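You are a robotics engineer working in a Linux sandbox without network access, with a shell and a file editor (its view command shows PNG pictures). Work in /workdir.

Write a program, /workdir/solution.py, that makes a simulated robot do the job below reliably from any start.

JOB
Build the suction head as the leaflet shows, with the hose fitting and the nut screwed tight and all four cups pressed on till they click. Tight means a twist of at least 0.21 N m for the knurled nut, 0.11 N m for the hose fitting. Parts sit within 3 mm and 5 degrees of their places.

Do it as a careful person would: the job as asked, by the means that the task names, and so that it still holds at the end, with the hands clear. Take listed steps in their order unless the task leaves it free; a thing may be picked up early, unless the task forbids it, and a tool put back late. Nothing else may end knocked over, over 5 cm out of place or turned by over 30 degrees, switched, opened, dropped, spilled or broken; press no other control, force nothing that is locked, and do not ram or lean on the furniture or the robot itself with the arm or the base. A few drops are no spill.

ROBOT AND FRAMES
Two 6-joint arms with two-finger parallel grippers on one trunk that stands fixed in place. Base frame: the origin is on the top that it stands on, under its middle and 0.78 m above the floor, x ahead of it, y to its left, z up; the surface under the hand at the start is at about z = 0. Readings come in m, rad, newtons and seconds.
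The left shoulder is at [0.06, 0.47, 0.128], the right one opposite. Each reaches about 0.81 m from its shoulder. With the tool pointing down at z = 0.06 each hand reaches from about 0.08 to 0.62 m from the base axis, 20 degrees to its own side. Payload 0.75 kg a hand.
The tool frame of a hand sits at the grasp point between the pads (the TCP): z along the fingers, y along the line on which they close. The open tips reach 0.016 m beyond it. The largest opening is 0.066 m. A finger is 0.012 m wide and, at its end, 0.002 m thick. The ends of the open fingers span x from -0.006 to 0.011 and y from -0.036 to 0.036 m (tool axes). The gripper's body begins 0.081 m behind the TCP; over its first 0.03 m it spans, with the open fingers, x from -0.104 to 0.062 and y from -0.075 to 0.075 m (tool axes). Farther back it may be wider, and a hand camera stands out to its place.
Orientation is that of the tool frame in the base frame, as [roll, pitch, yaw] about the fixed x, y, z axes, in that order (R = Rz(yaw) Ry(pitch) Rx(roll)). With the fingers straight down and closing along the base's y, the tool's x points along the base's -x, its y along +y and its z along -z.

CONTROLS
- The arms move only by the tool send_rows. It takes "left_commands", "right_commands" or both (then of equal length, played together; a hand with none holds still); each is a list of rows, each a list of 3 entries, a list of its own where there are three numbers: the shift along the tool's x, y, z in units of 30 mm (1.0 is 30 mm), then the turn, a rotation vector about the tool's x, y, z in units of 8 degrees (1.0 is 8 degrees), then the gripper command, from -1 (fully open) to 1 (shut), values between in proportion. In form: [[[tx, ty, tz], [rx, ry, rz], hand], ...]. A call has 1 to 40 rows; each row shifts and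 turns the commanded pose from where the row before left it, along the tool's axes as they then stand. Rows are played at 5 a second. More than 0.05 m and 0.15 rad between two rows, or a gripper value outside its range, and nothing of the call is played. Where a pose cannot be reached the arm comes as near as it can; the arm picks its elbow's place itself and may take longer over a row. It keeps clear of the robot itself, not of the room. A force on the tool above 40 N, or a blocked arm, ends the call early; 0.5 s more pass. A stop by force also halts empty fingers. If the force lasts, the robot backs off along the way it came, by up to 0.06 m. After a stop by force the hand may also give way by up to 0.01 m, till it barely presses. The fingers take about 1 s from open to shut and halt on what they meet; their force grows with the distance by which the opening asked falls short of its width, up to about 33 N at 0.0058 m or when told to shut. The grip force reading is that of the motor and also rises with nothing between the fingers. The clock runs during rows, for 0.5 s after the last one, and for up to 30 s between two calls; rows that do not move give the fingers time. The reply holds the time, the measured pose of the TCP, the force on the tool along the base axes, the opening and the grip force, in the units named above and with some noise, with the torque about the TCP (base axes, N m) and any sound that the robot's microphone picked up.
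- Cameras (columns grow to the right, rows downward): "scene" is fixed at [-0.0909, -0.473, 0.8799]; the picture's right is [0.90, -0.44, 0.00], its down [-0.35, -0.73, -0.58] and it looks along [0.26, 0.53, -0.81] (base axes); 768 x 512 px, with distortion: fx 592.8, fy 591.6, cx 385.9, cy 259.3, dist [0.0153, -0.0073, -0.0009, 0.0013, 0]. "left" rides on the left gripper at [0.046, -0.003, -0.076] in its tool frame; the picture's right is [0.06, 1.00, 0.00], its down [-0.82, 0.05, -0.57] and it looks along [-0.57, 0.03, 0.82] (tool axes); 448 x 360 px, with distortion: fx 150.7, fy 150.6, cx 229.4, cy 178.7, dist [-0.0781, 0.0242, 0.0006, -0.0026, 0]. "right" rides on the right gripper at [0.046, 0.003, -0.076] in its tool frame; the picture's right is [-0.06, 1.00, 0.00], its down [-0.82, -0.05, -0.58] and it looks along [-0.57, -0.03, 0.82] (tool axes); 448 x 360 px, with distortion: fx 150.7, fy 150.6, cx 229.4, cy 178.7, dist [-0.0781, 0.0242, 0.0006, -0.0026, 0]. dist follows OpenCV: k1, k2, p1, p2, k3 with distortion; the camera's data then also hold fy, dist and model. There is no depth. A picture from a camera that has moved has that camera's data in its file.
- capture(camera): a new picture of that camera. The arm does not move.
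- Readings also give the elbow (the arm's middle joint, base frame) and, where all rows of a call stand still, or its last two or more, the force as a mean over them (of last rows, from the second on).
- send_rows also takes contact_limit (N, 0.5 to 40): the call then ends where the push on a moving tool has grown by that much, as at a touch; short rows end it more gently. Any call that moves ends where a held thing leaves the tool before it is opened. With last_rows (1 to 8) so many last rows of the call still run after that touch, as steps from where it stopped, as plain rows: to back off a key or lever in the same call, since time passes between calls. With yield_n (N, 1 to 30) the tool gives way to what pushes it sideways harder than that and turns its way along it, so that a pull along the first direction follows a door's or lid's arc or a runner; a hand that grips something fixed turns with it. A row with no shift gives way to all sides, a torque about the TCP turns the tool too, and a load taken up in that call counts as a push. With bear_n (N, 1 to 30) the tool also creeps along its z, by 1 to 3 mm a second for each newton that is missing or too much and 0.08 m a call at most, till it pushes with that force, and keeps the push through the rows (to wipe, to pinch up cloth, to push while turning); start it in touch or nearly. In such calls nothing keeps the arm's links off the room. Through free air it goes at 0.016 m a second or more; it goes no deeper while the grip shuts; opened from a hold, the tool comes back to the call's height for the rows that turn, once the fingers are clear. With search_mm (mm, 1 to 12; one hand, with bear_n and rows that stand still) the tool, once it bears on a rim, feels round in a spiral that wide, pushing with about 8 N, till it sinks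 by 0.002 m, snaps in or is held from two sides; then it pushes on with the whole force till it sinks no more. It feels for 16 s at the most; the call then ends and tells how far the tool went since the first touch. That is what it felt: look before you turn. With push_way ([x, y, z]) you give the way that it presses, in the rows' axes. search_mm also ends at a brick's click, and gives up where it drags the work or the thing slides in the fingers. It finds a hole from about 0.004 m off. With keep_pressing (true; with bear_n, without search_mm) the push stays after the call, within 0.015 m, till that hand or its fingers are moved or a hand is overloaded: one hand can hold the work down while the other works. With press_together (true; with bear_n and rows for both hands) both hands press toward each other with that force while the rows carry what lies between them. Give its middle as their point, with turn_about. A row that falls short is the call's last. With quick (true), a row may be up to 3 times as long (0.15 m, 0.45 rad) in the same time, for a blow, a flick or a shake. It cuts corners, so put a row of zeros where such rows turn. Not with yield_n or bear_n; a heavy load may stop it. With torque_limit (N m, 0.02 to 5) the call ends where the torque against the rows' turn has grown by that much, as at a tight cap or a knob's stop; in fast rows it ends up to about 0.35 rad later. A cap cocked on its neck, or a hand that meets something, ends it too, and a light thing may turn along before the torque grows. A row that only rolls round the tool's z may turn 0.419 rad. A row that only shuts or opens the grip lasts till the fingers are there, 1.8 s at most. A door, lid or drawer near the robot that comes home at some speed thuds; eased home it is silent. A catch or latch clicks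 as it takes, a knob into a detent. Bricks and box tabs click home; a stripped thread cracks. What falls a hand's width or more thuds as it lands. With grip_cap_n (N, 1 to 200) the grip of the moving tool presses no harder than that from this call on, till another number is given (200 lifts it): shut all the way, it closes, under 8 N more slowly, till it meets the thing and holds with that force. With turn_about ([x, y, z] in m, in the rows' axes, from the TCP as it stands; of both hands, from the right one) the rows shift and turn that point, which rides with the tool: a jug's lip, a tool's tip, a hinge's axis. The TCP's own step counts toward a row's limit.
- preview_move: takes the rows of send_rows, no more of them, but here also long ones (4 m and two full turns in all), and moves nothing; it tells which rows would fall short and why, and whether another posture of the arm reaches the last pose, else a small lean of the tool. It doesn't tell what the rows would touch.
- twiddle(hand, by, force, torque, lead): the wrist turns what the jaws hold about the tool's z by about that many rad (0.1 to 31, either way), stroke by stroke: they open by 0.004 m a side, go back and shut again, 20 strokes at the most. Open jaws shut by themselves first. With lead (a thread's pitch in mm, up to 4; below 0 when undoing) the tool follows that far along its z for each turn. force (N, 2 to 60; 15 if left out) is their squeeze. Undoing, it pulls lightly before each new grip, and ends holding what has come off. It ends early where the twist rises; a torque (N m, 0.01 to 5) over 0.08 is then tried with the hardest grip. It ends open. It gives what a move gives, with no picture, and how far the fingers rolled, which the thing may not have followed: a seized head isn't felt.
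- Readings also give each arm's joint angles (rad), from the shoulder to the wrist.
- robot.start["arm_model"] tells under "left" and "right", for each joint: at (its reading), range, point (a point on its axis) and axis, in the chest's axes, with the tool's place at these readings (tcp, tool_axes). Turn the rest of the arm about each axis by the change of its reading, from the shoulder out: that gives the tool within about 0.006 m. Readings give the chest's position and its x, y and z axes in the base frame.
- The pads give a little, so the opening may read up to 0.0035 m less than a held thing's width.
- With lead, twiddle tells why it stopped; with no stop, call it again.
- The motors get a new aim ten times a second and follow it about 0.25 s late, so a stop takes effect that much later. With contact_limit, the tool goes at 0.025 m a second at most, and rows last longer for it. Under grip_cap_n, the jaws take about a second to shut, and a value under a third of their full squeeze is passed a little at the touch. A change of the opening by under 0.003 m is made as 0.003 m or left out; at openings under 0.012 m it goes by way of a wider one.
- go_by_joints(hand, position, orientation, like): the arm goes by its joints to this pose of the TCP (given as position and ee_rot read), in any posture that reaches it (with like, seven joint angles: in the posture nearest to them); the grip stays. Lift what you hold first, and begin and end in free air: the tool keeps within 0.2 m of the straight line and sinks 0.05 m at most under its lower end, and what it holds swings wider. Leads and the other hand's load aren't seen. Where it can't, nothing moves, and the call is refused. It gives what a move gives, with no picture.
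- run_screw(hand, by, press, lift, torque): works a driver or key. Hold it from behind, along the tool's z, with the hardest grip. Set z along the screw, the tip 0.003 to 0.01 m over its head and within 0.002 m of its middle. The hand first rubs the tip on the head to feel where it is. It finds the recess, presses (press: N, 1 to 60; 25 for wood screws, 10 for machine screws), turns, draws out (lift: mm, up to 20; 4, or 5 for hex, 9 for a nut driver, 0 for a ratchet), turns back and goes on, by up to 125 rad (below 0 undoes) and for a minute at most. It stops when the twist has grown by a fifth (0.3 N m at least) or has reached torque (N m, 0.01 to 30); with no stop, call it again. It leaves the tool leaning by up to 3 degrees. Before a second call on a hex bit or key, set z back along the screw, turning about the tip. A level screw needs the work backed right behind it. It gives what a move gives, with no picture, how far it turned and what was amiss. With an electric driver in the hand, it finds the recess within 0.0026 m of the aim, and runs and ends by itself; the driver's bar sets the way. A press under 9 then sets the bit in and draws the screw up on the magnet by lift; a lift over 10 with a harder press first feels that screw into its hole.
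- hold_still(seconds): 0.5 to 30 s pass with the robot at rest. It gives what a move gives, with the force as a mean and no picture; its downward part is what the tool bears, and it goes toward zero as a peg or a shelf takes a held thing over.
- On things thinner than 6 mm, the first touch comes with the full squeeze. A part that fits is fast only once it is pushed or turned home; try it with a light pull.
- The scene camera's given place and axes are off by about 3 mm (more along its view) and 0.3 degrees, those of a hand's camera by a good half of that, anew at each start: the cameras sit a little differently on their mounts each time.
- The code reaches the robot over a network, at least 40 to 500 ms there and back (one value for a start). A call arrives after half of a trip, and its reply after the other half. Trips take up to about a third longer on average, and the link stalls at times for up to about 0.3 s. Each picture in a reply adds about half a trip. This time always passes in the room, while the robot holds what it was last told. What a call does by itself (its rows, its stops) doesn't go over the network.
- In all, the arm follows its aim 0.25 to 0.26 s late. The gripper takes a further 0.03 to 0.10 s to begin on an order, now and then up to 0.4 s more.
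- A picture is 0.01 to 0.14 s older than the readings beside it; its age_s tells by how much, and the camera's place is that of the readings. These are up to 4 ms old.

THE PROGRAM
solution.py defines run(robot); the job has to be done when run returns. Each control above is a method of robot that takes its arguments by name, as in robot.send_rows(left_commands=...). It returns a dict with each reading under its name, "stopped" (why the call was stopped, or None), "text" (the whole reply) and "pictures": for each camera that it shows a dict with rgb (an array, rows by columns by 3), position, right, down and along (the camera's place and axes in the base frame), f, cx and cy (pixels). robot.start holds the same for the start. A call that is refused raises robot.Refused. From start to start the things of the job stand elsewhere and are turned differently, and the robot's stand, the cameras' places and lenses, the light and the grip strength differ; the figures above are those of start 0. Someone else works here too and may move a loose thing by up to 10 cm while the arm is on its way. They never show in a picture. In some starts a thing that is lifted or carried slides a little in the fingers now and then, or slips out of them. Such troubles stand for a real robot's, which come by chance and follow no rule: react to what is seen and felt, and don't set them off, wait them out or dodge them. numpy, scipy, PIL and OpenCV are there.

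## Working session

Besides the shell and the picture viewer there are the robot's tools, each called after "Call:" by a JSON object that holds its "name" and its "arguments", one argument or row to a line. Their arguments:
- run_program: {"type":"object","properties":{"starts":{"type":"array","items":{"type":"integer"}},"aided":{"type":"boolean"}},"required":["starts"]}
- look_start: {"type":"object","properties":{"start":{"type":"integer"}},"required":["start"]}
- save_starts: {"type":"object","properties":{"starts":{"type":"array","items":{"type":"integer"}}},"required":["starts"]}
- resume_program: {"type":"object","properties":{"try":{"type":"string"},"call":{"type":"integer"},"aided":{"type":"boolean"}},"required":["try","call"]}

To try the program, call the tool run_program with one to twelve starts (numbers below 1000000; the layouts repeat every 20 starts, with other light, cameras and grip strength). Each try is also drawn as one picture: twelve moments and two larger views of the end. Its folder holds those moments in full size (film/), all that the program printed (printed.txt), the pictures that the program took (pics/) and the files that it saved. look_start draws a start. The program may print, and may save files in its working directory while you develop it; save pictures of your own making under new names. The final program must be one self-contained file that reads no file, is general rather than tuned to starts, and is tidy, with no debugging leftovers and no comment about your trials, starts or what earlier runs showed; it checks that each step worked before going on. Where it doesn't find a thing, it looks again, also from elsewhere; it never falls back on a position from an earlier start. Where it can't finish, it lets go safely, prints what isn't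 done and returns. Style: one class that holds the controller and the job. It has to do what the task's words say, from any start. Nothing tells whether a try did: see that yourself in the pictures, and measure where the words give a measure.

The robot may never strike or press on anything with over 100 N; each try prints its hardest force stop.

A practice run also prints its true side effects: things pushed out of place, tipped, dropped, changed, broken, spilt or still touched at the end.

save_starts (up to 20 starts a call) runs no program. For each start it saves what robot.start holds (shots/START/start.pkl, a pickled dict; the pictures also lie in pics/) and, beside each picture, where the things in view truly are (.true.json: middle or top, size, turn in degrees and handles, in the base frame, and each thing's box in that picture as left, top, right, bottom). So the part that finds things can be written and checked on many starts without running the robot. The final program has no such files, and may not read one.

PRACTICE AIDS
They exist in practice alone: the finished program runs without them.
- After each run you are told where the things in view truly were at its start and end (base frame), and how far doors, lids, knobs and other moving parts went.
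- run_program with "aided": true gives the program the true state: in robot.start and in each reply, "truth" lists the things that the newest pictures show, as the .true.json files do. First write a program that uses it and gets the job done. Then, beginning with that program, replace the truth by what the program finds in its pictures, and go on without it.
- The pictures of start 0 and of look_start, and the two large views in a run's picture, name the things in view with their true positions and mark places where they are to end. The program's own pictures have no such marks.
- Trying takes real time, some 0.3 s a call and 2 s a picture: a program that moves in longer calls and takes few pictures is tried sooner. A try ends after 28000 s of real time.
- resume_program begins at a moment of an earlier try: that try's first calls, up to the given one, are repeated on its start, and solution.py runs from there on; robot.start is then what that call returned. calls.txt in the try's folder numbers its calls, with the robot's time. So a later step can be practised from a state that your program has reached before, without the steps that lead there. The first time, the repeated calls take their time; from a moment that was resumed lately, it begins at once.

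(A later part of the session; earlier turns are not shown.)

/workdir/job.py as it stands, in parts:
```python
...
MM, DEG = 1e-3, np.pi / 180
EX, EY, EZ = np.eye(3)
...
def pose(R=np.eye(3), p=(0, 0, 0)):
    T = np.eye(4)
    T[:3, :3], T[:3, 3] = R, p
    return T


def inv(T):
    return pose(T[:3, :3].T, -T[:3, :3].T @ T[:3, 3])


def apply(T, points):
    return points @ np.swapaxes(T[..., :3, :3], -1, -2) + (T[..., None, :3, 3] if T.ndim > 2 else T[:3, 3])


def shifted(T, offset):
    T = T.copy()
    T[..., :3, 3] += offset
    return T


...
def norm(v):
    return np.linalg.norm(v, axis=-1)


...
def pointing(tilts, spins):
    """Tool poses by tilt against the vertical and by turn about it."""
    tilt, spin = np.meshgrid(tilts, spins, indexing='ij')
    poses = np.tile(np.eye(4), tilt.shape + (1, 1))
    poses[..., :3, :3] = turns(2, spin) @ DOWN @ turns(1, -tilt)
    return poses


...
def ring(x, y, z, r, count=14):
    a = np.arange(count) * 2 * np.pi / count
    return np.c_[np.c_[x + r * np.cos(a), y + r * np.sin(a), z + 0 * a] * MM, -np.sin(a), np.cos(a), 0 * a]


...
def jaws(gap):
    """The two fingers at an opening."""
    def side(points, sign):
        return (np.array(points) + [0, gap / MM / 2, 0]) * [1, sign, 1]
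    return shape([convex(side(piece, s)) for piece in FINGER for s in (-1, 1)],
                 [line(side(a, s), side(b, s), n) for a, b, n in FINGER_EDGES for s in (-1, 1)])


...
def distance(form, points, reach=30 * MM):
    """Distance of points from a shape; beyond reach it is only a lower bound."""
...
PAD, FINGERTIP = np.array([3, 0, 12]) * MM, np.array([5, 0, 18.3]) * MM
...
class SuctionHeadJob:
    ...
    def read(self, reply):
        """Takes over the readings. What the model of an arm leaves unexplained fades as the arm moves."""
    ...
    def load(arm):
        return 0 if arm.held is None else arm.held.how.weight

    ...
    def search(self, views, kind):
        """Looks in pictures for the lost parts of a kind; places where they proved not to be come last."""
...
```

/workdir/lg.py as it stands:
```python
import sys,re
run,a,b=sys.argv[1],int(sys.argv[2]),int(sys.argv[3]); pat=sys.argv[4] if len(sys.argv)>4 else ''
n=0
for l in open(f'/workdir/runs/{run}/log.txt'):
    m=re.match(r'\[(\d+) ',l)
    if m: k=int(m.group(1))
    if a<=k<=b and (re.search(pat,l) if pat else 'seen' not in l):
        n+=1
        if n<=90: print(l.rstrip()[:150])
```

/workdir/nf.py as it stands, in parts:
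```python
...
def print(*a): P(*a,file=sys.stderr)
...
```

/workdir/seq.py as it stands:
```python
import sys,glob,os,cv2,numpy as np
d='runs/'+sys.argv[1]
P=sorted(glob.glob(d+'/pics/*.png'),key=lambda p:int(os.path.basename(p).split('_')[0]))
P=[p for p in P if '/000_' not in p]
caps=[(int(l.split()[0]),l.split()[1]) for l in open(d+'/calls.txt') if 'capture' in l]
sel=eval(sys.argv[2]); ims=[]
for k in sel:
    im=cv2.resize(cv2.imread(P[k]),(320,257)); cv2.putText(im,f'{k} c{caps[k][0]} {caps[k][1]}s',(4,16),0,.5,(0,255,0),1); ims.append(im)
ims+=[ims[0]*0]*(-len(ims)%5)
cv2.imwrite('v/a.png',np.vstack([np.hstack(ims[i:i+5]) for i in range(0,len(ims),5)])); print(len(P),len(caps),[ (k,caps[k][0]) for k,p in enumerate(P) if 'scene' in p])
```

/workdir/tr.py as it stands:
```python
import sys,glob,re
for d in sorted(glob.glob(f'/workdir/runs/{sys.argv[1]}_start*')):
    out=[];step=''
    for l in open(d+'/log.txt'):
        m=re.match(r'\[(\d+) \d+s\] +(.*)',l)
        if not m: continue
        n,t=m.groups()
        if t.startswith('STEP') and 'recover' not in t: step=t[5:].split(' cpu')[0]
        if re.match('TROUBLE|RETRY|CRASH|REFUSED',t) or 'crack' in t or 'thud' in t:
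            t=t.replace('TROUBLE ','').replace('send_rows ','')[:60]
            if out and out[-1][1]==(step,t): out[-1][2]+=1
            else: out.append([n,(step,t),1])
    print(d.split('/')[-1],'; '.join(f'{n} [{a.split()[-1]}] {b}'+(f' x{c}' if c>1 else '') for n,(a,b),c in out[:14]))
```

```bash
cd /workdir; python3 tr.py 047; python3 lg.py 047_start244 255 480 | head -90
```

```text
047_start244 541 [cups] the cup is not where it was x2; 751 [cups] RETRY cup 14.88; 764 [cups] RETRY cup 14.42
047_start249 364 [stems] RETRY stem 17.05; 378 [stems] RETRY stem 16.87; 392 [stems] RETRY stem 16.57; 393 [stems] the stem does not go on
[255 461s]    approach left 18.0 [ 0.1  0.6 -0.4]
[255 461s] line up stem
[260 470s] sunk stem 0.27 0.0
[264 474s]    shows stem 435 0.52 [ 2.2  1.  -1.1]
[265 475s] STEP put in the stems cpu 42
[269 482s] inspect stem 450 0.53 [205.2 323.6  13.1] [-0.4 -0.8  0.1] 99
[269 482s] move stem left 2.95 120.0 [294.1 180.6  15.2]
[271 486s]    shows stem 464 0.46 [0.6 1.2 0.9]
[273 490s]    approach left 14 [-1.2  0.5  1.9]
[274 490s]    shows stem 552 0.53 [-0.   1.2  0.6]
[277 496s]    approach left 0 [ 0.5 -0.1  1.2]
[279 498s]    shut 9.0
[279 498s] take stem gap 0.009 centred by -2.01
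[285 505s]    approach left 8.0 [-2.3  0.5  1.1]
[288 509s]    approach left 2.0 [-0.6  0.2 -0.8]
[288 509s] line up stem
[296 520s] inspect stem 316 0.43 [294.8 179.3  19.4] [-0.3 -0.5  2.2] 100
[296 520s] fetch stem left 1.66 60.0
[298 527s]    shows stem 412 0.51 [-0.3  0.3  0. ]
[300 531s]    approach left 14 [-2.8  1.   2.2]
[301 531s]    shows stem 511 0.49 [-0.   0.5 -0.4]
[304 536s]    approach left 0 [ 0.4  0.4 -0. ]
[306 538s]    shut 8.4
[306 538s] take stem gap 0.0084 centred by 0.15
[312 552s]    approach left 24.0 [-0.2 -0.1  1.3]
[315 556s]    approach left 18.0 [ 0.   1.  -2.3]
[315 556s] line up stem
[319 563s] sunk stem -0.31 0.0
[323 567s]    shows stem 516 0.48 [-0.5 -1.6 -0.6]
[324 568s] STEP lay on the clamp plate cpu 45
[329 580s] fetch plate right 3.15 0.00011459665254114654
[333 586s]    approach right 14 [-0.1 -0.9 -2.1]
[337 591s]    approach right 0 [-0.5 -0.7 -0.2]
[339 594s]    shut 43.8
[339 594s] take plate gap 0.0438 centred by -0.5
[340 594s]    load plate [ 3.1  0.1 17.3] [ 0.2 -0. ]
[343 598s]    shows stem 23 0.51 [2.3 0.4 0.5]
[343 598s]    shows stem 312 0.49 [ 0.3 -1.7 -1.2]
[343 598s]    shows stem 234 0.47 [ 1.   0.  -1.5]
[343 598s]    shows stem 172 0.57 [ 0.1 -1.3  0.3]
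[343 598s]    load plate [ 3.  -0.1 18. ] [0.8 0.1]
[345 600s]    load plate [ 3.4 -0.1 17.5] [0.7 0.1]
[347 604s]    approach right 43.0 [-0.5 -0.6 -1.3]
[348 604s]    load plate [ 3.3 -0.1 17.5] [0.7 0. ]
[350 608s]    approach right 37.0 [ 0.6 -0.1  0.2]
[350 608s] line up plate
[354 617s] shake 0 from 25.97 to 18.8 [ 2.3 -0.1 26.8]
[357 623s] sunk plate 0.96 0.0
[361 627s] mounted plate [ 0.5 -0. ] 0.24 [0.9 0.1 0.3]
[362 628s] STEP put on the nut cpu 46
[367 638s] inspect nut 193 0.48 [167.6  35.7   6. ] [-0.3  0.4  0.1] 0
[367 638s] fetch nut right 3.17 0.00011459665254114654
[370 650s]    shows nut 175 0.59 [ 0.8 -0.3 -1.1]
[372 653s]    approach right 14 [ 0.4 -1.2 -2.9]
[373 653s]    shows nut 216 0.62 [ 0.9 -0.5 -1. ]
[376 659s]    approach right 0 [-0.   0.2 -0.3]
[378 661s]    shut 29.0
[378 661s] take nut gap 0.029 centred by 0.8
[384 670s]    approach right 21.0 [ 0.1 -1.4 -2.4]
[387 674s]    approach right 15.0 [0.1 0.6 1. ]
[387 674s] line up nut
[388 676s] sunk nut 7.45 7.0
[393 682s]    shows nut 184 0.66 [ 0.9 -0.  -1.5]
[394 683s] STEP tighten the nut cpu 48
[396 686s]    shows nut 189 0.57 [ 0.2 -0.1 -0.8]
[398 689s]    approach right 14 [ 1.2 -0.3 -3.6]
[399 689s]    shows nut 214 0.59 [-0.1 -0.5 -0.2]
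[402 695s]    approach right 0 [ 0.5  0.5 -0.5]
[405 698s]    shut 28.4
[406 703s] stroke False False turned 1.76 total 2.45 twist 0.07 gap 0.0284 [ 0.5 -0.9 48.5]
[409 708s]    shut 28.7
[410 712s] stroke False False turned 2.08 total 4.53 twist 0.10 gap 0.0287 [ 0.7 -0.5 47.7]
[413 716s]    shut 28.4
[414 720s] stroke False False turned 1.03 total 5.57 twist 0.06 gap 0.0281 [ 1.  -0.8 47.5]
[417 725s]    shut 29.0
[418 730s] stroke False False turned 2.09 total 7.66 twist 0.09 gap 0.029 [ 1.1 -0.7 47.2]
[421 734s]    shut 27.8
[422 739s] stroke False False turned 2.09 total 9.75 twist 0.08 gap 0.0278 [ 1.  -0.5 47. ]
[425 743s]    shut 29.0
[426 747s] stroke False False turned 1.03 total 10.78 twist 0.03 gap 0.029 [ 1.1 -1.  46.9]
[429 751s]    shut 28.1
[430 754s] stroke False False turned 1.03 total 11.81 twist 0.10 gap 0.0281 [ 1.1 -1.2 46.5]
[433 758s]    shut 28.1
[434 762s] stroke False False turned 1.05 total 12.85 twist 0.08 gap 0.0281 [ 1.3 -1.1 46.4]
[437 766s]    shut 27.8
[438 773s] stroke False False turned 2.09 total 14.94 twist 0.07 gap 0.0278 [ 1.5 -0.9 45.3]
[441 777s]    shut 28.7
[442 783s] stroke False False turned 2.08 total 17.02 twist 0.06 gap 0.0287 [ 1.5 -0.6 45.6]
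[445 786s]    shut 27.8
[446 790s] stroke False False turned 1.04 total 18.06 twist 0.04 gap 0.0278 [ 1.6 -1.1 44.2]
```

```bash
cd /workdir && python3 lg.py 047_start249 1 330 'move|TROUBLE|send_rows|block at|route|STEP|drag|take' | head -70
```

```text
[1 1s] STEP find the parts cpu 0
[29 66s] STEP lay the block ready cpu 27
[33 72s] block at [227.6 -21.4  35.8] [-1.   0.3]
[33 72s] move block right 3.12 0.00011459665254114654 [308.3   4.9  37.9]
[43 88s] take block gap 0.0559 centred by 0.8
[45 92s] route 85 -5.89
[46 95s]    send_rows stopped in row 5 (right hand): the force on the tool passed its limit at 40 N (the readings are from after the stop)
[47 96s] route 85 -6.39
[48 99s]    send_rows stopped in row 5 (right hand): the force on the tool passed its limit at 40 N (the readings are from after the stop)
[49 100s] route 85 -6.97
[66 139s] block at [306.8   5.7  36.6] [0.4 0.5]
[67 141s] STEP put in the hose fitting cpu 34
[72 150s] move fitting right 1.27 55.0 [ 343.4 -139.9    5.9]
[82 168s] take fitting gap 0.0232 centred by 0.61
[109 215s] take fitting gap 0.0205 centred by -0.31
[126 242s] STEP tighten the hose fitting cpu 38
[150 317s]    send_rows stopped in row 11 (right hand): the torque grew by the amount asked
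[155 327s]    send_rows stopped in row 13 (right hand): the torque grew by the amount asked
[159 332s] STEP lay on the gasket cpu 39
[175 362s] take gasket gap 0.0456 centred by -0.005249660119045849
[197 395s] STEP put in the stems cpu 40
[212 423s] take stem gap 0.0085 centred by 0.17
[214 425s] route 5 -1.51
[231 453s] STEP put in the stems cpu 42
[246 479s] take stem gap 0.0086 centred by 0.08317743113749765
[248 481s] route 5 -0.78
[276 554s] STEP put in the stems cpu 44
[318 619s] take stem gap 0.0086 centred by 0.94
[320 621s] route 5 -2.05
```

```bash
cd /workdir && cat > solution.py <<'E'
def run(robot):
    print({k:v for k,v in robot.start.items() if k.startswith('left') or k in('stopped','text')})
    robot.capture(camera='left'); robot.capture(camera='scene')
E
python3 - <<'E'
import json,glob,os
P=sorted(glob.glob('/workdir/runs/046_start244/pics/*.json'),key=lambda p:int(os.path.basename(p).split('_')[0]))
for p in P[67:73]: print(p, {k:v for k,v in json.load(open(p)).items() if k in('position','along','down')})
E
python3 - <<'E'
c=[l.split() for l in open('/workdir/runs/046_start244/calls.txt')]
caps=[int(x[0]) for x in c if x[3]=='capture']
import glob,os
P=sorted(glob.glob('/workdir/runs/046_start244/pics/*.png'),key=lambda p:int(os.path.basename(p).split('_')[0]))[3:]
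print(''.join(os.path.basename(p).split('_')[1][0].upper() if 'scene' in p else os.path.basename(p).split('_')[1][0] for p in P))
E
```

```text
/workdir/runs/046_start244/pics/298_left.json {'position': [0.2053, 0.3904, 0.1253], 'down': [0.7953, -0.159, 0.585], 'along': [0.5725, -0.121, -0.811]}
/workdir/runs/046_start244/pics/300_left.json {'position': [0.1573, 0.3301, 0.1193], 'down': [0.6302, -0.3, 0.7162], 'along': [0.6333, -0.335, -0.6976]}
/workdir/runs/046_start244/pics/302_left.json {'position': [0.2036, 0.3664, 0.1434], 'down': [0.0486, -0.9631, 0.2647], 'along': [0.0059, -0.2648, -0.9643]}
/workdir/runs/046_start244/pics/305_left.json {'position': [0.206, 0.365, 0.1181], 'down': [0.0427, -0.9651, 0.2586], 'along': [0.0052, -0.2586, -0.9659]}
/workdir/runs/046_start244/pics/315_scene.json {'position': [-0.2004, -0.4507, 0.8508], 'down': [-0.4389, -0.6301, -0.6405], 'along': [0.3661, 0.5256, -0.7679]}
/workdir/runs/046_start244/pics/316_scene.json {'position': [-0.2004, -0.4507, 0.8508], 'down': [-0.4389, -0.6301, -0.6405], 'along': [0.3661, 0.5256, -0.7679]}
SlllllrrrrrrrrrrrrrrrrrrrrrrrrrlllllllllllrrrrrrllllllllllllllllllllSSlllllrrrrrllllSSlllllrrrrrSlllllrrrrrllllSSlllllrrrrrSlllllrrrrrSlllllrrrrrSlllllrrrrrSlllllrrrrrSlllllrrrrrSlllllrrrrrSSlllllrrrrrSlllllrrrrrSlllllrrrrrllSlllllrrrrrSlllllrrrrrSlllllrrrrrSlllllrrrrrSSlllllrrrrrSlllllrrrrrSlllllrrrrrSlllllrrrrrSlllllrrrrrSlllllrrrrrrrrrSlllllrrrrrSSlllllrrrrrSlllllrrrrrSlllllrrrrrSlllllrrrrrSlllllrrrrrSlllllrrrrrSlllllrrrrrSSlllllrrrrrSlllllrrrrrSlllllrrrrrSlllllrrrrrSlllllrrrrrSlllllrrrrrSlllllrrrrrSSlllllrrrrrrrSlllllrrrrrSlllllrrrrrSlllllrrrrrSlllllrrrrrSlllllrrrrrSlllllrrrrrSSlllllrrrrrSlllllrrrrrSlllllrrrrrSlllllrrrrrSlllllrrrrrSlllllrrrrrSlllllrrrrrSSlllllrrrrrSlllllrrrrrSlllllrrrrrSlllllrrrrrSlllllrrrrrSlllllrrrrrSlllllrrrrrSSlllllrrrrrrrSlllllrrrrrSlllllrrrrrSlllllrrrrrSlllllrrrrrSlllllrrrrrSlllllrrrrrSSlllllrrrrrSlllllrrrrrSlllllrrrrrSlllllrrrrrSlllllrrrrrSlllllrrrrrSlllllrrrrr
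```

Call:
{"name": "resume_program", "arguments": {
  "try": "046_start244",
  "call": 272
}}

```text
start 244: the program ran to its end; ended at 492 s after 2 calls; force stops 0; side effects: head stem is still touched; picture: runs/048_start244/film.png
truly, at the start (base frame, m): manifold block middle [0.232, -0.063, 0.037], turned -90.0 degrees; fibre gasket middle [0.367, 0.107, 0.016], turned -90.0 degrees; clamp plate middle [0.367, -0.143, 0.018], turned -90.0 degrees; cup stem middle [0.205, 0.35, 0.008], turned -5.0 degrees; cup stem middle [0.244, 0.113, 0.034], turned 69.0 degrees; cup stem middle [0.309, 0.038, 0.034], turned 94.0 degrees; cup stem middle [0.122, 0.171, 0.008], turned 46.0 degrees; bellows cup middle [0.358, -0.317, 0.019], turned 175.0 degrees; bellows cup middle [0.216, -0.319, 0.019], turned -179.0 degrees; bellows cup middle [0.288, -0.251, 0.019], turned -122.0 degrees; bellows cup middle [0.304, -0.045, 0.019], turned -6.0 degrees; knurled nut middle [0.165, 0.035, 0.016], turned -160.0 degrees; hose fitting middle [0.39, -0.277, 0.017], turned 97.0 degrees; suction kit board middle [0.292, -0.018, 0.012], turned -90.0 degrees; suction head leaflet middle [0.525, 0.175, 0.133], turned -90.0 degrees; letter m middle [0.511, -0.088, 0.03], turned -98.0 degrees
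truly, at the end (base frame, m): manifold block middle [0.231, -0.064, 0.037], turned -91.0 degrees; fibre gasket middle [0.231, -0.048, 0.04], turned -90.0 degrees; clamp plate middle [0.367, -0.143, 0.018], turned -90.0 degrees; cup stem middle [0.204, 0.35, 0.008], turned -4.0 degrees; cup stem middle [0.23, -0.092, 0.053], turned 65.0 degrees; cup stem middle [0.23, -0.132, 0.053], turned 92.0 degrees; cup stem middle [0.231, -0.005, 0.053], turned 9.0 degrees; bellows cup middle [0.358, -0.317, 0.019], turned 175.0 degrees; bellows cup middle [0.216, -0.319, 0.019], turned -179.0 degrees; bellows cup middle [0.288, -0.251, 0.019], turned -122.0 degrees; bellows cup middle [0.304, -0.045, 0.019], turned -6.0 degrees; knurled nut middle [0.165, 0.035, 0.016], turned -160.0 degrees; hose fitting middle [0.229, -0.171, 0.047], turned -30.0 degrees; suction head leaflet middle [0.525, 0.175, 0.133], turned -90.0 degrees; suction kit board middle [0.292, -0.018, 0.012], turned -90.0 degrees; letter a middle [0.59, -0.364, 0.072], turned -11.0 degrees
{'stopped': None, 'text': "clock: 491.8\nleft_position: [0.2034, 0.35, 0.0162]\nleft_ee_rot: [-3.105, -0.355, 1.545]\nleft_force: [-1.8, 3.3, 3.9]\nleft_mean force: [-3.03, 3.97, 4.95]\nleft_ft_torque: [0.09, -0.01, -0.02]\nleft_finger_gap: 0.0133\nleft_finger_force: 30.8\nleft_joint angles: [0.904, -0.049, 0.0, 2.478, -0.229, 1.025, -0.538]\nleft_elbow: [0.088, 0.435, 0.4311]\nright_position: [0.254, -0.4691, 0.2414]\nright_ee_rot: [3.107, -0.028, -2.891]\nright_force: [-0.1, 0.8, 0.5]\nright_mean force: [0.2, -0.09, 0.19]\nright_ft_torque: [0.01, 0.02, 0.01]\nright_finger_gap: 0.0278\nright_finger_force: 0.0\nright_joint angles: [-0.021, -0.522, 0.0, 2.016, 0.026, 1.684, -0.271]\nright_elbow: [-0.0378, -0.468, 0.4179]\nleft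 joints allow a turn about the tool's z of: [2.443, -3.491]\nchest position: [0.0001, 0.0001, 0.128]\nchest axes: [[1.0, 0.0, 0.0], [0.0, 1.0, 0.0], [0.0, 0.0, 1.0]]", 'left_position': [0.2034, 0.35, 0.0162], 'left_ee_rot': [-3.105, -0.355, 1.545], 'left_force': [-1.8, 3.3, 3.9], 'left_mean force': [-3.03, 3.97, 4.95], 'left_ft_torque': [0.09, -0.01, -0.02], 'left_finger_gap': 0.0133, 'left_finger_force': 30.8, 'left_joint angles': [0.904, -0.049, 0.0, 2.478, -0.229, 1.025, -0.538], 'left_elbow': [0.088, 0.435, 0.4311], "left joints allow a turn about the tool's z of": [2.443, -3.491]}
```

```bash
cd /workdir && ls runs/048_start244/pics; python3 - <<'E'
import cv2,glob
im=cv2.imread(sorted(glob.glob('/workdir/runs/048_start244/pics/*left.png'))[-1])
im=((im/255.)**0.5*255).astype('uint8')
cv2.imwrite('/workdir/v/a.png',cv2.resize(im[90:270,140:320],None,fx=4,fy=4,interpolation=cv2.INTER_CUBIC))
import sys; sys.path.insert(0,'/workdir')
from job import *
collar=np.vstack([ring(0,0,z,r,60)[:,:3] for z in (16,18.5,21) for r in (6,7,8,9.3)])
J=jaws(9.8*MM)
for tilt in list(range(-150,-50,10))+list(range(60,151,10)):
    out=[]
    for h in range(25,56):
        T=shifted(pointing(np.array([tilt*DEG]),np.zeros(1))[0,0]@pose(p=-PAD),h*MM*EZ)
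        if distance(J,apply(inv(T),collar)).min()>0: out.append(h)
    print(tilt,out[:1],end='; ')
E
python3 - <<'E'
import pickle,numpy as np
np.set_printoptions(precision=2,suppress=True,linewidth=200)
st,calls=pickle.load(open('/workdir/runs/047_start249/calls.pkl','rb'))
print()
for n,k,kw,r in calls[40:54]:
    if 'right_position' in r: print(n,k,len(kw.get('right_commands',[])),np.array(r['right_position'])*1000,r['right_force'],r['right_joint angles'],(r.get('stopped') or '')[:20])
E
sed -n 30,110p runs/046_start249/calls.txt | tr '\n' ';'
```

```text
313_left.json
313_left.png
314_scene.json
314_scene.png
-150 []; -140 [46]; -130 [40]; -120 [35]; -110 [32]; -100 [30]; -90 [28]; -80 [27]; -70 [26]; -60 [26]; 60 [29]; 70 [29]; 80 [29]; 90 [31]; 100 [32]; 110 [34]; 120 [37]; 130 [41]; 140 [46]; 150 []; 
41 send_rows 6 [215.2 -21.4  30.2] [-0.8, -2.2, 4.2] [1.239, 0.538, 0.0, 1.466, -0.002, 1.152, 1.529] 
42 send_rows 2 [214.6 -21.4  30.2] [-2.4, -3.1, 0.0] [1.239, 0.538, 0.0, 1.466, 0.002, 1.152, 1.527] 
43 send_rows 2 [214.6 -21.5  30.3] [-2.2, -6.8, -0.3] [1.239, 0.538, 0.0, 1.464, 0.002, 1.154, 1.527] 
45 send_rows 12 [212.2 -27.5  57.6] [5.1, 15.4, -24.0] [1.239, 0.536, 0.0, 1.37, 0.002, 1.333, 1.527] 
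46 send_rows 40 [221.2 -46.4  51.7] [0.4, 0.0, -4.5] [1.208, 0.536, 0.0, 1.398, 0.0, 1.367, 1.494] stopped in row 5 (ri
47 go_by_joints 0 [220.5 -46.3  51. ] [1.8, 4.7, -6.6] [1.208, 0.538, 0.0, 1.398, 0.003, 1.367, 1.492] 
48 send_rows 40 [229.9 -66.   48.1] [-2.0, -4.6, -5.7] [1.173, 0.539, 0.0, 1.417, 0.002, 1.412, 1.457] stopped in row 5 (ri
49 go_by_joints 0 [229.4 -65.8  47.9] [-1.4, -3.0, -8.9] [1.173, 0.539, 0.0, 1.417, 0.002, 1.412, 1.457] 
50 send_rows 40 [ 355.2 -117.4  164.4] [-11.6, -11.9, -13.2] [0.871, 0.389, 0.0, 1.244, 0.007, 1.552, -0.375] 
51 send_rows 19 [302.9 -17.4  54.7] [-7.7, -17.0, -9.4] [1.072, 0.644, 0.0, 1.19, 0.017, 1.326, -0.368] 
53 send_rows 6 [304.8 -14.1  48.1] [2.4, 3.5, -5.7] [1.072, 0.649, 0.0, 1.203, 0.017, 1.288, -0.358] 
54 send_rows 6 [304.1 -13.   42.9] [-4.8, -6.4, -6.3] [1.072, 0.656, 0.0, 1.206, 0.023, 1.278, -0.356] 
30 70.6 s send_rows;31 70.7 s capture;32 74.0 s send_rows;33 74.2 s capture;34 76.3 s send_rows;35 78.3 s send_rows;36 78.5 s capture;37 80.5 s send_rows;38 82.4 s send_rows;39 84.2 s send_rows;40 85.4 s send_rows;41 86.8 s send_rows;42 87.0 s capture;43 90.2 s send_rows;44 93.0 s send_rows;45 93.8 s go_by_joints;46 97.4 s send_rows;47 98.7 s send_rows;48 100.6 s send_rows;49 101.5 s go_by_joints;50 104.7 s send_rows;51 104.9 s capture;52 105.6 s capture;53 108.0 s send_rows;54 108.2 s capture;55 109.8 s send_rows;56 109.9 s capture;57 111.9 s send_rows;58 112.1 s capture;59 113.9 s send_rows;60 114.1 s capture;61 117.5 s send_rows;62 117.7 s capture;63 121.0 s send_rows;64 123.0 s send_rows;65 123.2 s capture;66 124.8 s send_rows;67 125.0 s capture;68 127.0 s send_rows;69 127.1 s capture;70 129.0 s send_rows;71 129.1 s capture;72 132.6 s send_rows;73 132.8 s capture;74 135.8 s send_rows;75 141.2 s send_rows;76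 141.4 s capture;77 143.1 s send_rows;78 143.2 s capture;79 149.3 s send_rows;80 155.8 s send_rows;81 156.0 s capture;82 158.0 s send_rows;83 159.8 s send_rows;84 160.0 s capture;85 162.0 s send_rows;86 163.9 s send_rows;87 165.8 s send_rows;88 166.8 s send_rows;89 168.3 s send_rows;90 168.5 s capture;91 171.7 s send_rows;92 173.5 s send_rows;93 174.4 s go_by_joints;94 177.8 s send_rows;95 179.4 s send_rows;96 180.3 s go_by_joints;97 182.1 s send_rows;98 183.0 s go_by_joints;99 184.5 s send_rows;100 185.4 s go_by_joints;101 186.7 s send_rows;102 187.1 s capture;103 189.1 s send_rows;104 191.0 s send_rows;105 191.2 s capture;106 193.2 s send_rows;107 195.1 s send_rows;108 196.9 s send_rows;109 198.0 s send_rows;110 199.3 s send_rows;
```

View /workdir/v/a.png

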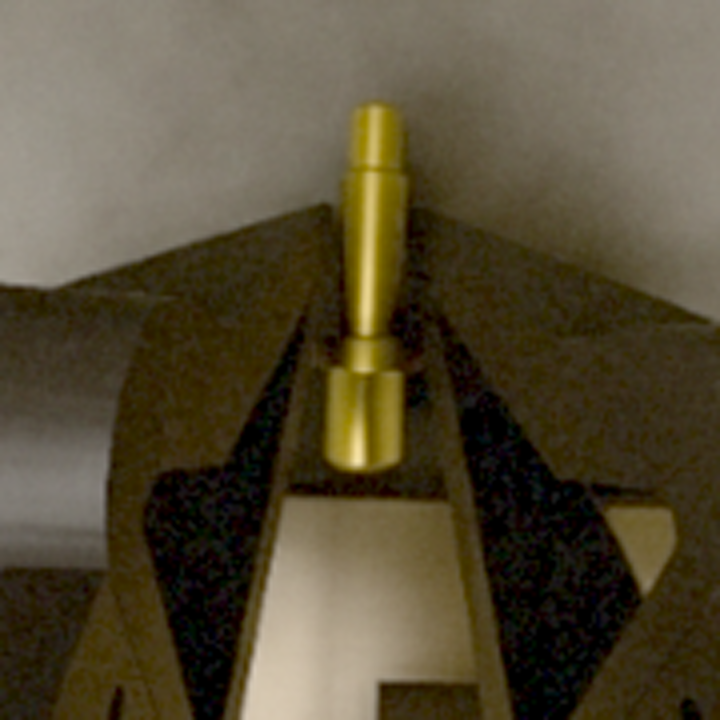

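```bash
cd /workdir && python3 seq.py 046_start249 "list(range(11,21))+list(range(29,44))" >/dev/null; grep -n go_by runs/046_start249/calls.txt | tr '\n' ';'
```

```text
1:1 0.8 s go_by_joints;3:3 5.5 s go_by_joints;45:45 93.8 s go_by_joints;49:49 101.5 s go_by_joints;93:93 174.4 s go_by_joints;96:96 180.3 s go_by_joints;98:98 183.0 s go_by_joints;100:100 185.4 s go_by_joints;158:158 281.5 s go_by_joints;202:202 360.5 s go_by_joints;204:204 362.7 s go_by_joints;206:206 365.1 s go_by_joints;208:208 367.7 s go_by_joints;210:210 370.3 s go_by_joints;224:224 390.1 s go_by_joints;372:372 691.1 s go_by_joints;779:779 1435.6 s go_by_joints;
```

View /workdir/v/a.png

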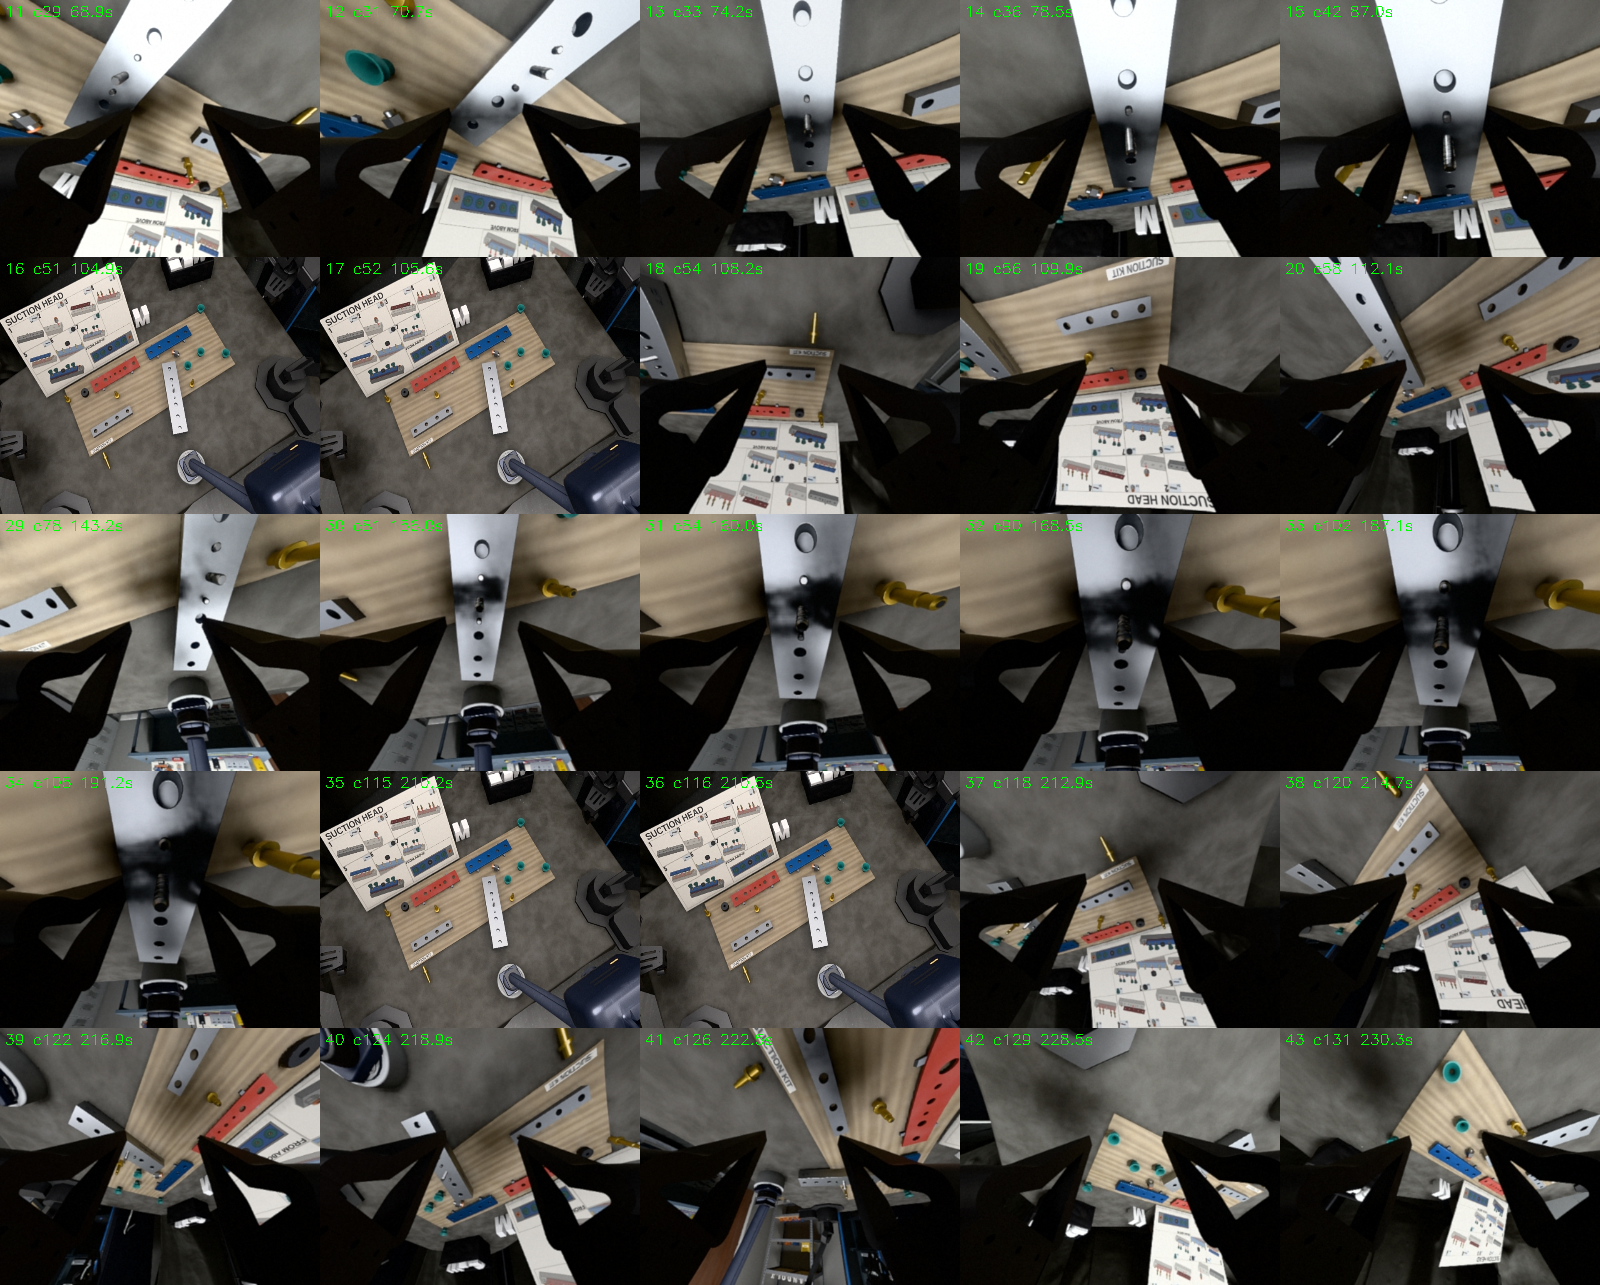

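```bash
cd /workdir; cat > bc.py <<'E'
import pickle,glob,re,numpy as np,sys
np.set_printoptions(precision=0,suppress=True,linewidth=200)
for d in sorted(glob.glob('/workdir/runs/0[3-9]*_start*')):
    if d.split('/')[-1][:3]<sys.argv[1]: continue
    try: L=open(d+'/log.txt').read(); st,calls=pickle.load(open(d+'/calls.pkl','rb'))
    except Exception: continue
    C={c[0]:c for c in calls}
    for m in re.finditer(r'\[(\d+) \d+s\] take block',L):
        n=int(m.group(1)); kw=C[n][2]; a='left' if 'left_commands' in kw else 'right'
        sh=np.array([.06,.47 if a=='left' else -.47]); r0=C[n][3]; p0=np.array(r0[a+'_position'])
        if n+2 not in C or C[n+2][1]!='send_rows': continue
        r1=C[n+2][3]; p1=np.array(r1[a+'_position']); u=(p0[:2]-sh)/np.linalg.norm(p0[:2]-sh); F=np.array(r1[a+'_force'])
        stops=[];k=n+3
        while k in C and C[k][1]!='capture':
            r=C[k][3]
            if r.get('stopped'): stops.append((round(np.linalg.norm(np.array(r[a+'_position'])[:2]-sh)*1000),round(r[a+'_position'][2]*1000),re.search(r'row (\d+)',r['stopped']).group(1)))
            last=r;k+=1
        print(d.split('/')[-1][:3]+d.split('start')[-1].rjust(4),a[0],'r',round(np.linalg.norm(p0[:2]-sh)*1000),'rise',round((p1-p0)[2]*1000),'dq2 %.3f'%(r1[a+'_joint angles'][1]-r0[a+'_joint angles'][1]),'Fr %.0f Fz %.0f'%(F[:2]@u,F[2]),'to r',round(np.linalg.norm(np.array(last[a+'_position'])[:2]-sh)*1000),stops)
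E
python3 bc.py 034
```

```text
034  78 r r 415 rise 45 dq2 -0.054 Fr 2 Fz -19 to r 511 []
034  79 r r 369 rise 47 dq2 -0.071 Fr 3 Fz -20 to r 425 []
034  85 l r 548 rise 38 dq2 -0.004 Fr 2 Fz -17 to r 566 [(531, 54, '4'), (549, 140, '36')]
034  87 l r 480 rise 39 dq2 -0.033 Fr 5 Fz -19 to r 530 []
034  87 l r 533 rise 33 dq2 -0.006 Fr 7 Fz -20 to r 529 []
034  88 r r 290 rise 52 dq2 -0.108 Fr 2 Fz -20 to r 507 []
034  92 r r 349 rise 49 dq2 -0.086 Fr 1 Fz -20 to r 429 []
038 105 l r 548 rise 35 dq2 0.000 Fr 5 Fz -17 to r 212 []
038 105 r r 497 rise 27 dq2 -0.001 Fr 13 Fz -22 to r 513 []
038 107 l r 480 rise 39 dq2 -0.028 Fr 4 Fz -20 to r 218 [(457, 73, '6')]
038 107 r r 519 rise 34 dq2 -0.002 Fr 6 Fz -17 to r 463 [(505, 84, '9'), (489, 45, '4'), (478, 45, '7'), (468, 44, '7')]
038 107 l r 508 rise 27 dq2 -0.004 Fr 13 Fz -24 to r 489 [(488, 48, '7')]
038 118 r r 414 rise 43 dq2 -0.055 Fr 3 Fz -19 to r 206 []
038 118 r r 503 rise 27 dq2 0.000 Fr 11 Fz -24 to r 411 [(476, 40, '6')]
039 108 r r 291 rise 51 dq2 -0.106 Fr 3 Fz -19 to r 510 []
039 125 l r 547 rise 34 dq2 -0.001 Fr 4 Fz -18 to r 569 [(526, 50, '4'), (552, 127, '6')]
039 127 l r 481 rise 37 dq2 -0.028 Fr 4 Fz -20 to r 534 []
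039 129 r r 476 rise 26 dq2 -0.001 Fr 17 Fz -25 to r 517 [(533, 105, '5'), (518, 35, '4')]
039 133 r r 456 rise 39 dq2 -0.049 Fr 5 Fz -19 to r 476 []
039 133 l r 519 rise 31 dq2 -0.002 Fr 9 Fz -19 to r 527 []
039 138 r r 415 rise 44 dq2 -0.053 Fr 3 Fz -19 to r 511 []
041 149 r r 476 rise 26 dq2 -0.001 Fr 18 Fz -26 to r 518 [(533, 98, '5'), (519, 42, '4')]
041 153 r r 458 rise 39 dq2 -0.049 Fr 4 Fz -20 to r 478 []
041 154 r r 451 rise 41 dq2 -0.035 Fr 5 Fz -19 to r 504 []
041 158 r r 414 rise 43 dq2 -0.054 Fr 4 Fz -19 to r 508 []
041 159 r r 369 rise 48 dq2 -0.067 Fr 3 Fz -20 to r 424 []
041 165 l r 546 rise 35 dq2 -0.004 Fr 2 Fz -18 to r 569 []
041 165 r r 514 rise 34 dq2 -0.001 Fr 9 Fz -18 to r 511 []
041 169 r r 476 rise 27 dq2 0.000 Fr 19 Fz -24 to r 518 [(539, 114, '4'), (528, 62, '3'), (520, 33, '4'), (518, 32, '3')]
042 129 r r 474 rise 26 dq2 -0.002 Fr 18 Fz -26 to r 520 []
042 129 l r 541 rise 47 dq2 0.004 Fr -18 Fz -16 to r 547 []
042 133 r r 459 rise 39 dq2 -0.039 Fr 6 Fz -19 to r 480 []
042 172 r r 348 rise 50 dq2 -0.087 Fr 3 Fz -19 to r 430 []
042 174 r r 452 rise 40 dq2 -0.037 Fr 5 Fz -19 to r 449 [(539, 158, '20'), (535, 119, '4'), (522, 83, '4'), (510, 63, '4'), (507, 90, '10'), (509, 102, '3'), (498, 66, '3'), (494, 47, '5')]
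042 174 l r 529 rise 36 dq2 -0.002 Fr 3 Fz -18 to r 202 [(530, 138, '8')]
042 174 r r 456 rise 41 dq2 -0.033 Fr 4 Fz -19 to r 462 [(554, 112, '33'), (542, 74, '4'), (530, 38, '3')]
042 178 r r 415 rise 44 dq2 -0.054 Fr 3 Fz -19 to r 507 []
042 179 r r 369 rise 46 dq2 -0.064 Fr 4 Fz -19 to r 426 []
043 172 r r 349 rise 50 dq2 -0.085 Fr 1 Fz -19 to r 431 []
043 174 r r 452 rise 40 dq2 -0.039 Fr 6 Fz -18 to r 466 []
043 205 l r 549 rise 35 dq2 -0.003 Fr 4 Fz -18 to r 565 [(530, 52, '4'), (546, 143, '34')]
043 207 l r 481 rise 38 dq2 -0.035 Fr 4 Fz -19 to r 527 []
043 209 r r 474 rise 38 dq2 -0.026 Fr 4 Fz -19 to r 513 [(455, 64, '5'), (440, 60, '5')]
043 209 r r 521 rise 34 dq2 0.000 Fr 8 Fz -19 to r 518 []
043 209 r r 521 rise 33 dq2 0.000 Fr 9 Fz -18 to r 516 []
043 209 r r 522 rise 36 dq2 0.000 Fr 8 Fz -18 to r 517 []
043 209 r r 521 rise 37 dq2 0.000 Fr 4 Fz -18 to r 517 []
043 209 r r 520 rise 37 dq2 0.000 Fr 5 Fz -18 to r 517 []
043 209 r r 521 rise 31 dq2 0.000 Fr 12 Fz -20 to r 517 []
043 209 r r 520 rise 38 dq2 0.002 Fr 0 Fz -17 to r 520 []
043 209 l r 537 rise 31 dq2 -0.002 Fr 11 Fz -21 to r 553 []
043 214 r r 453 rise 40 dq2 -0.035 Fr 6 Fz -20 to r 491 []
045 225 l r 547 rise 34 dq2 -0.002 Fr 4 Fz -17 to r 567 [(528, 54, '5'), (514, 43, '5')]
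045 227 l r 480 rise 39 dq2 -0.031 Fr 4 Fz -19 to r 533 []
045 228 r r 290 rise 51 dq2 -0.110 Fr 2 Fz -19 to r 507 []
045 229 r r 474 rise 24 dq2 -0.002 Fr 19 Fz -26 to r 520 [(449, 46, '5'), (434, 45, '6')]
045 232 r r 349 rise 50 dq2 -0.084 Fr 2 Fz -19 to r 430 []
045 233 r r 461 rise 41 dq2 -0.038 Fr 5 Fz -19 to r 468 []
045 234 r r 451 rise 40 dq2 -0.033 Fr 6 Fz -20 to r 504 []
045 238 r r 415 rise 44 dq2 -0.057 Fr 3 Fz -20 to r 508 []
045 239 r r 368 rise 47 dq2 -0.070 Fr 4 Fz -19 to r 423 []
047 249 r r 474 rise 27 dq2 -0.002 Fr 16 Fz -24 to r 514 [(453, 52, '5'), (438, 48, '5')]
```

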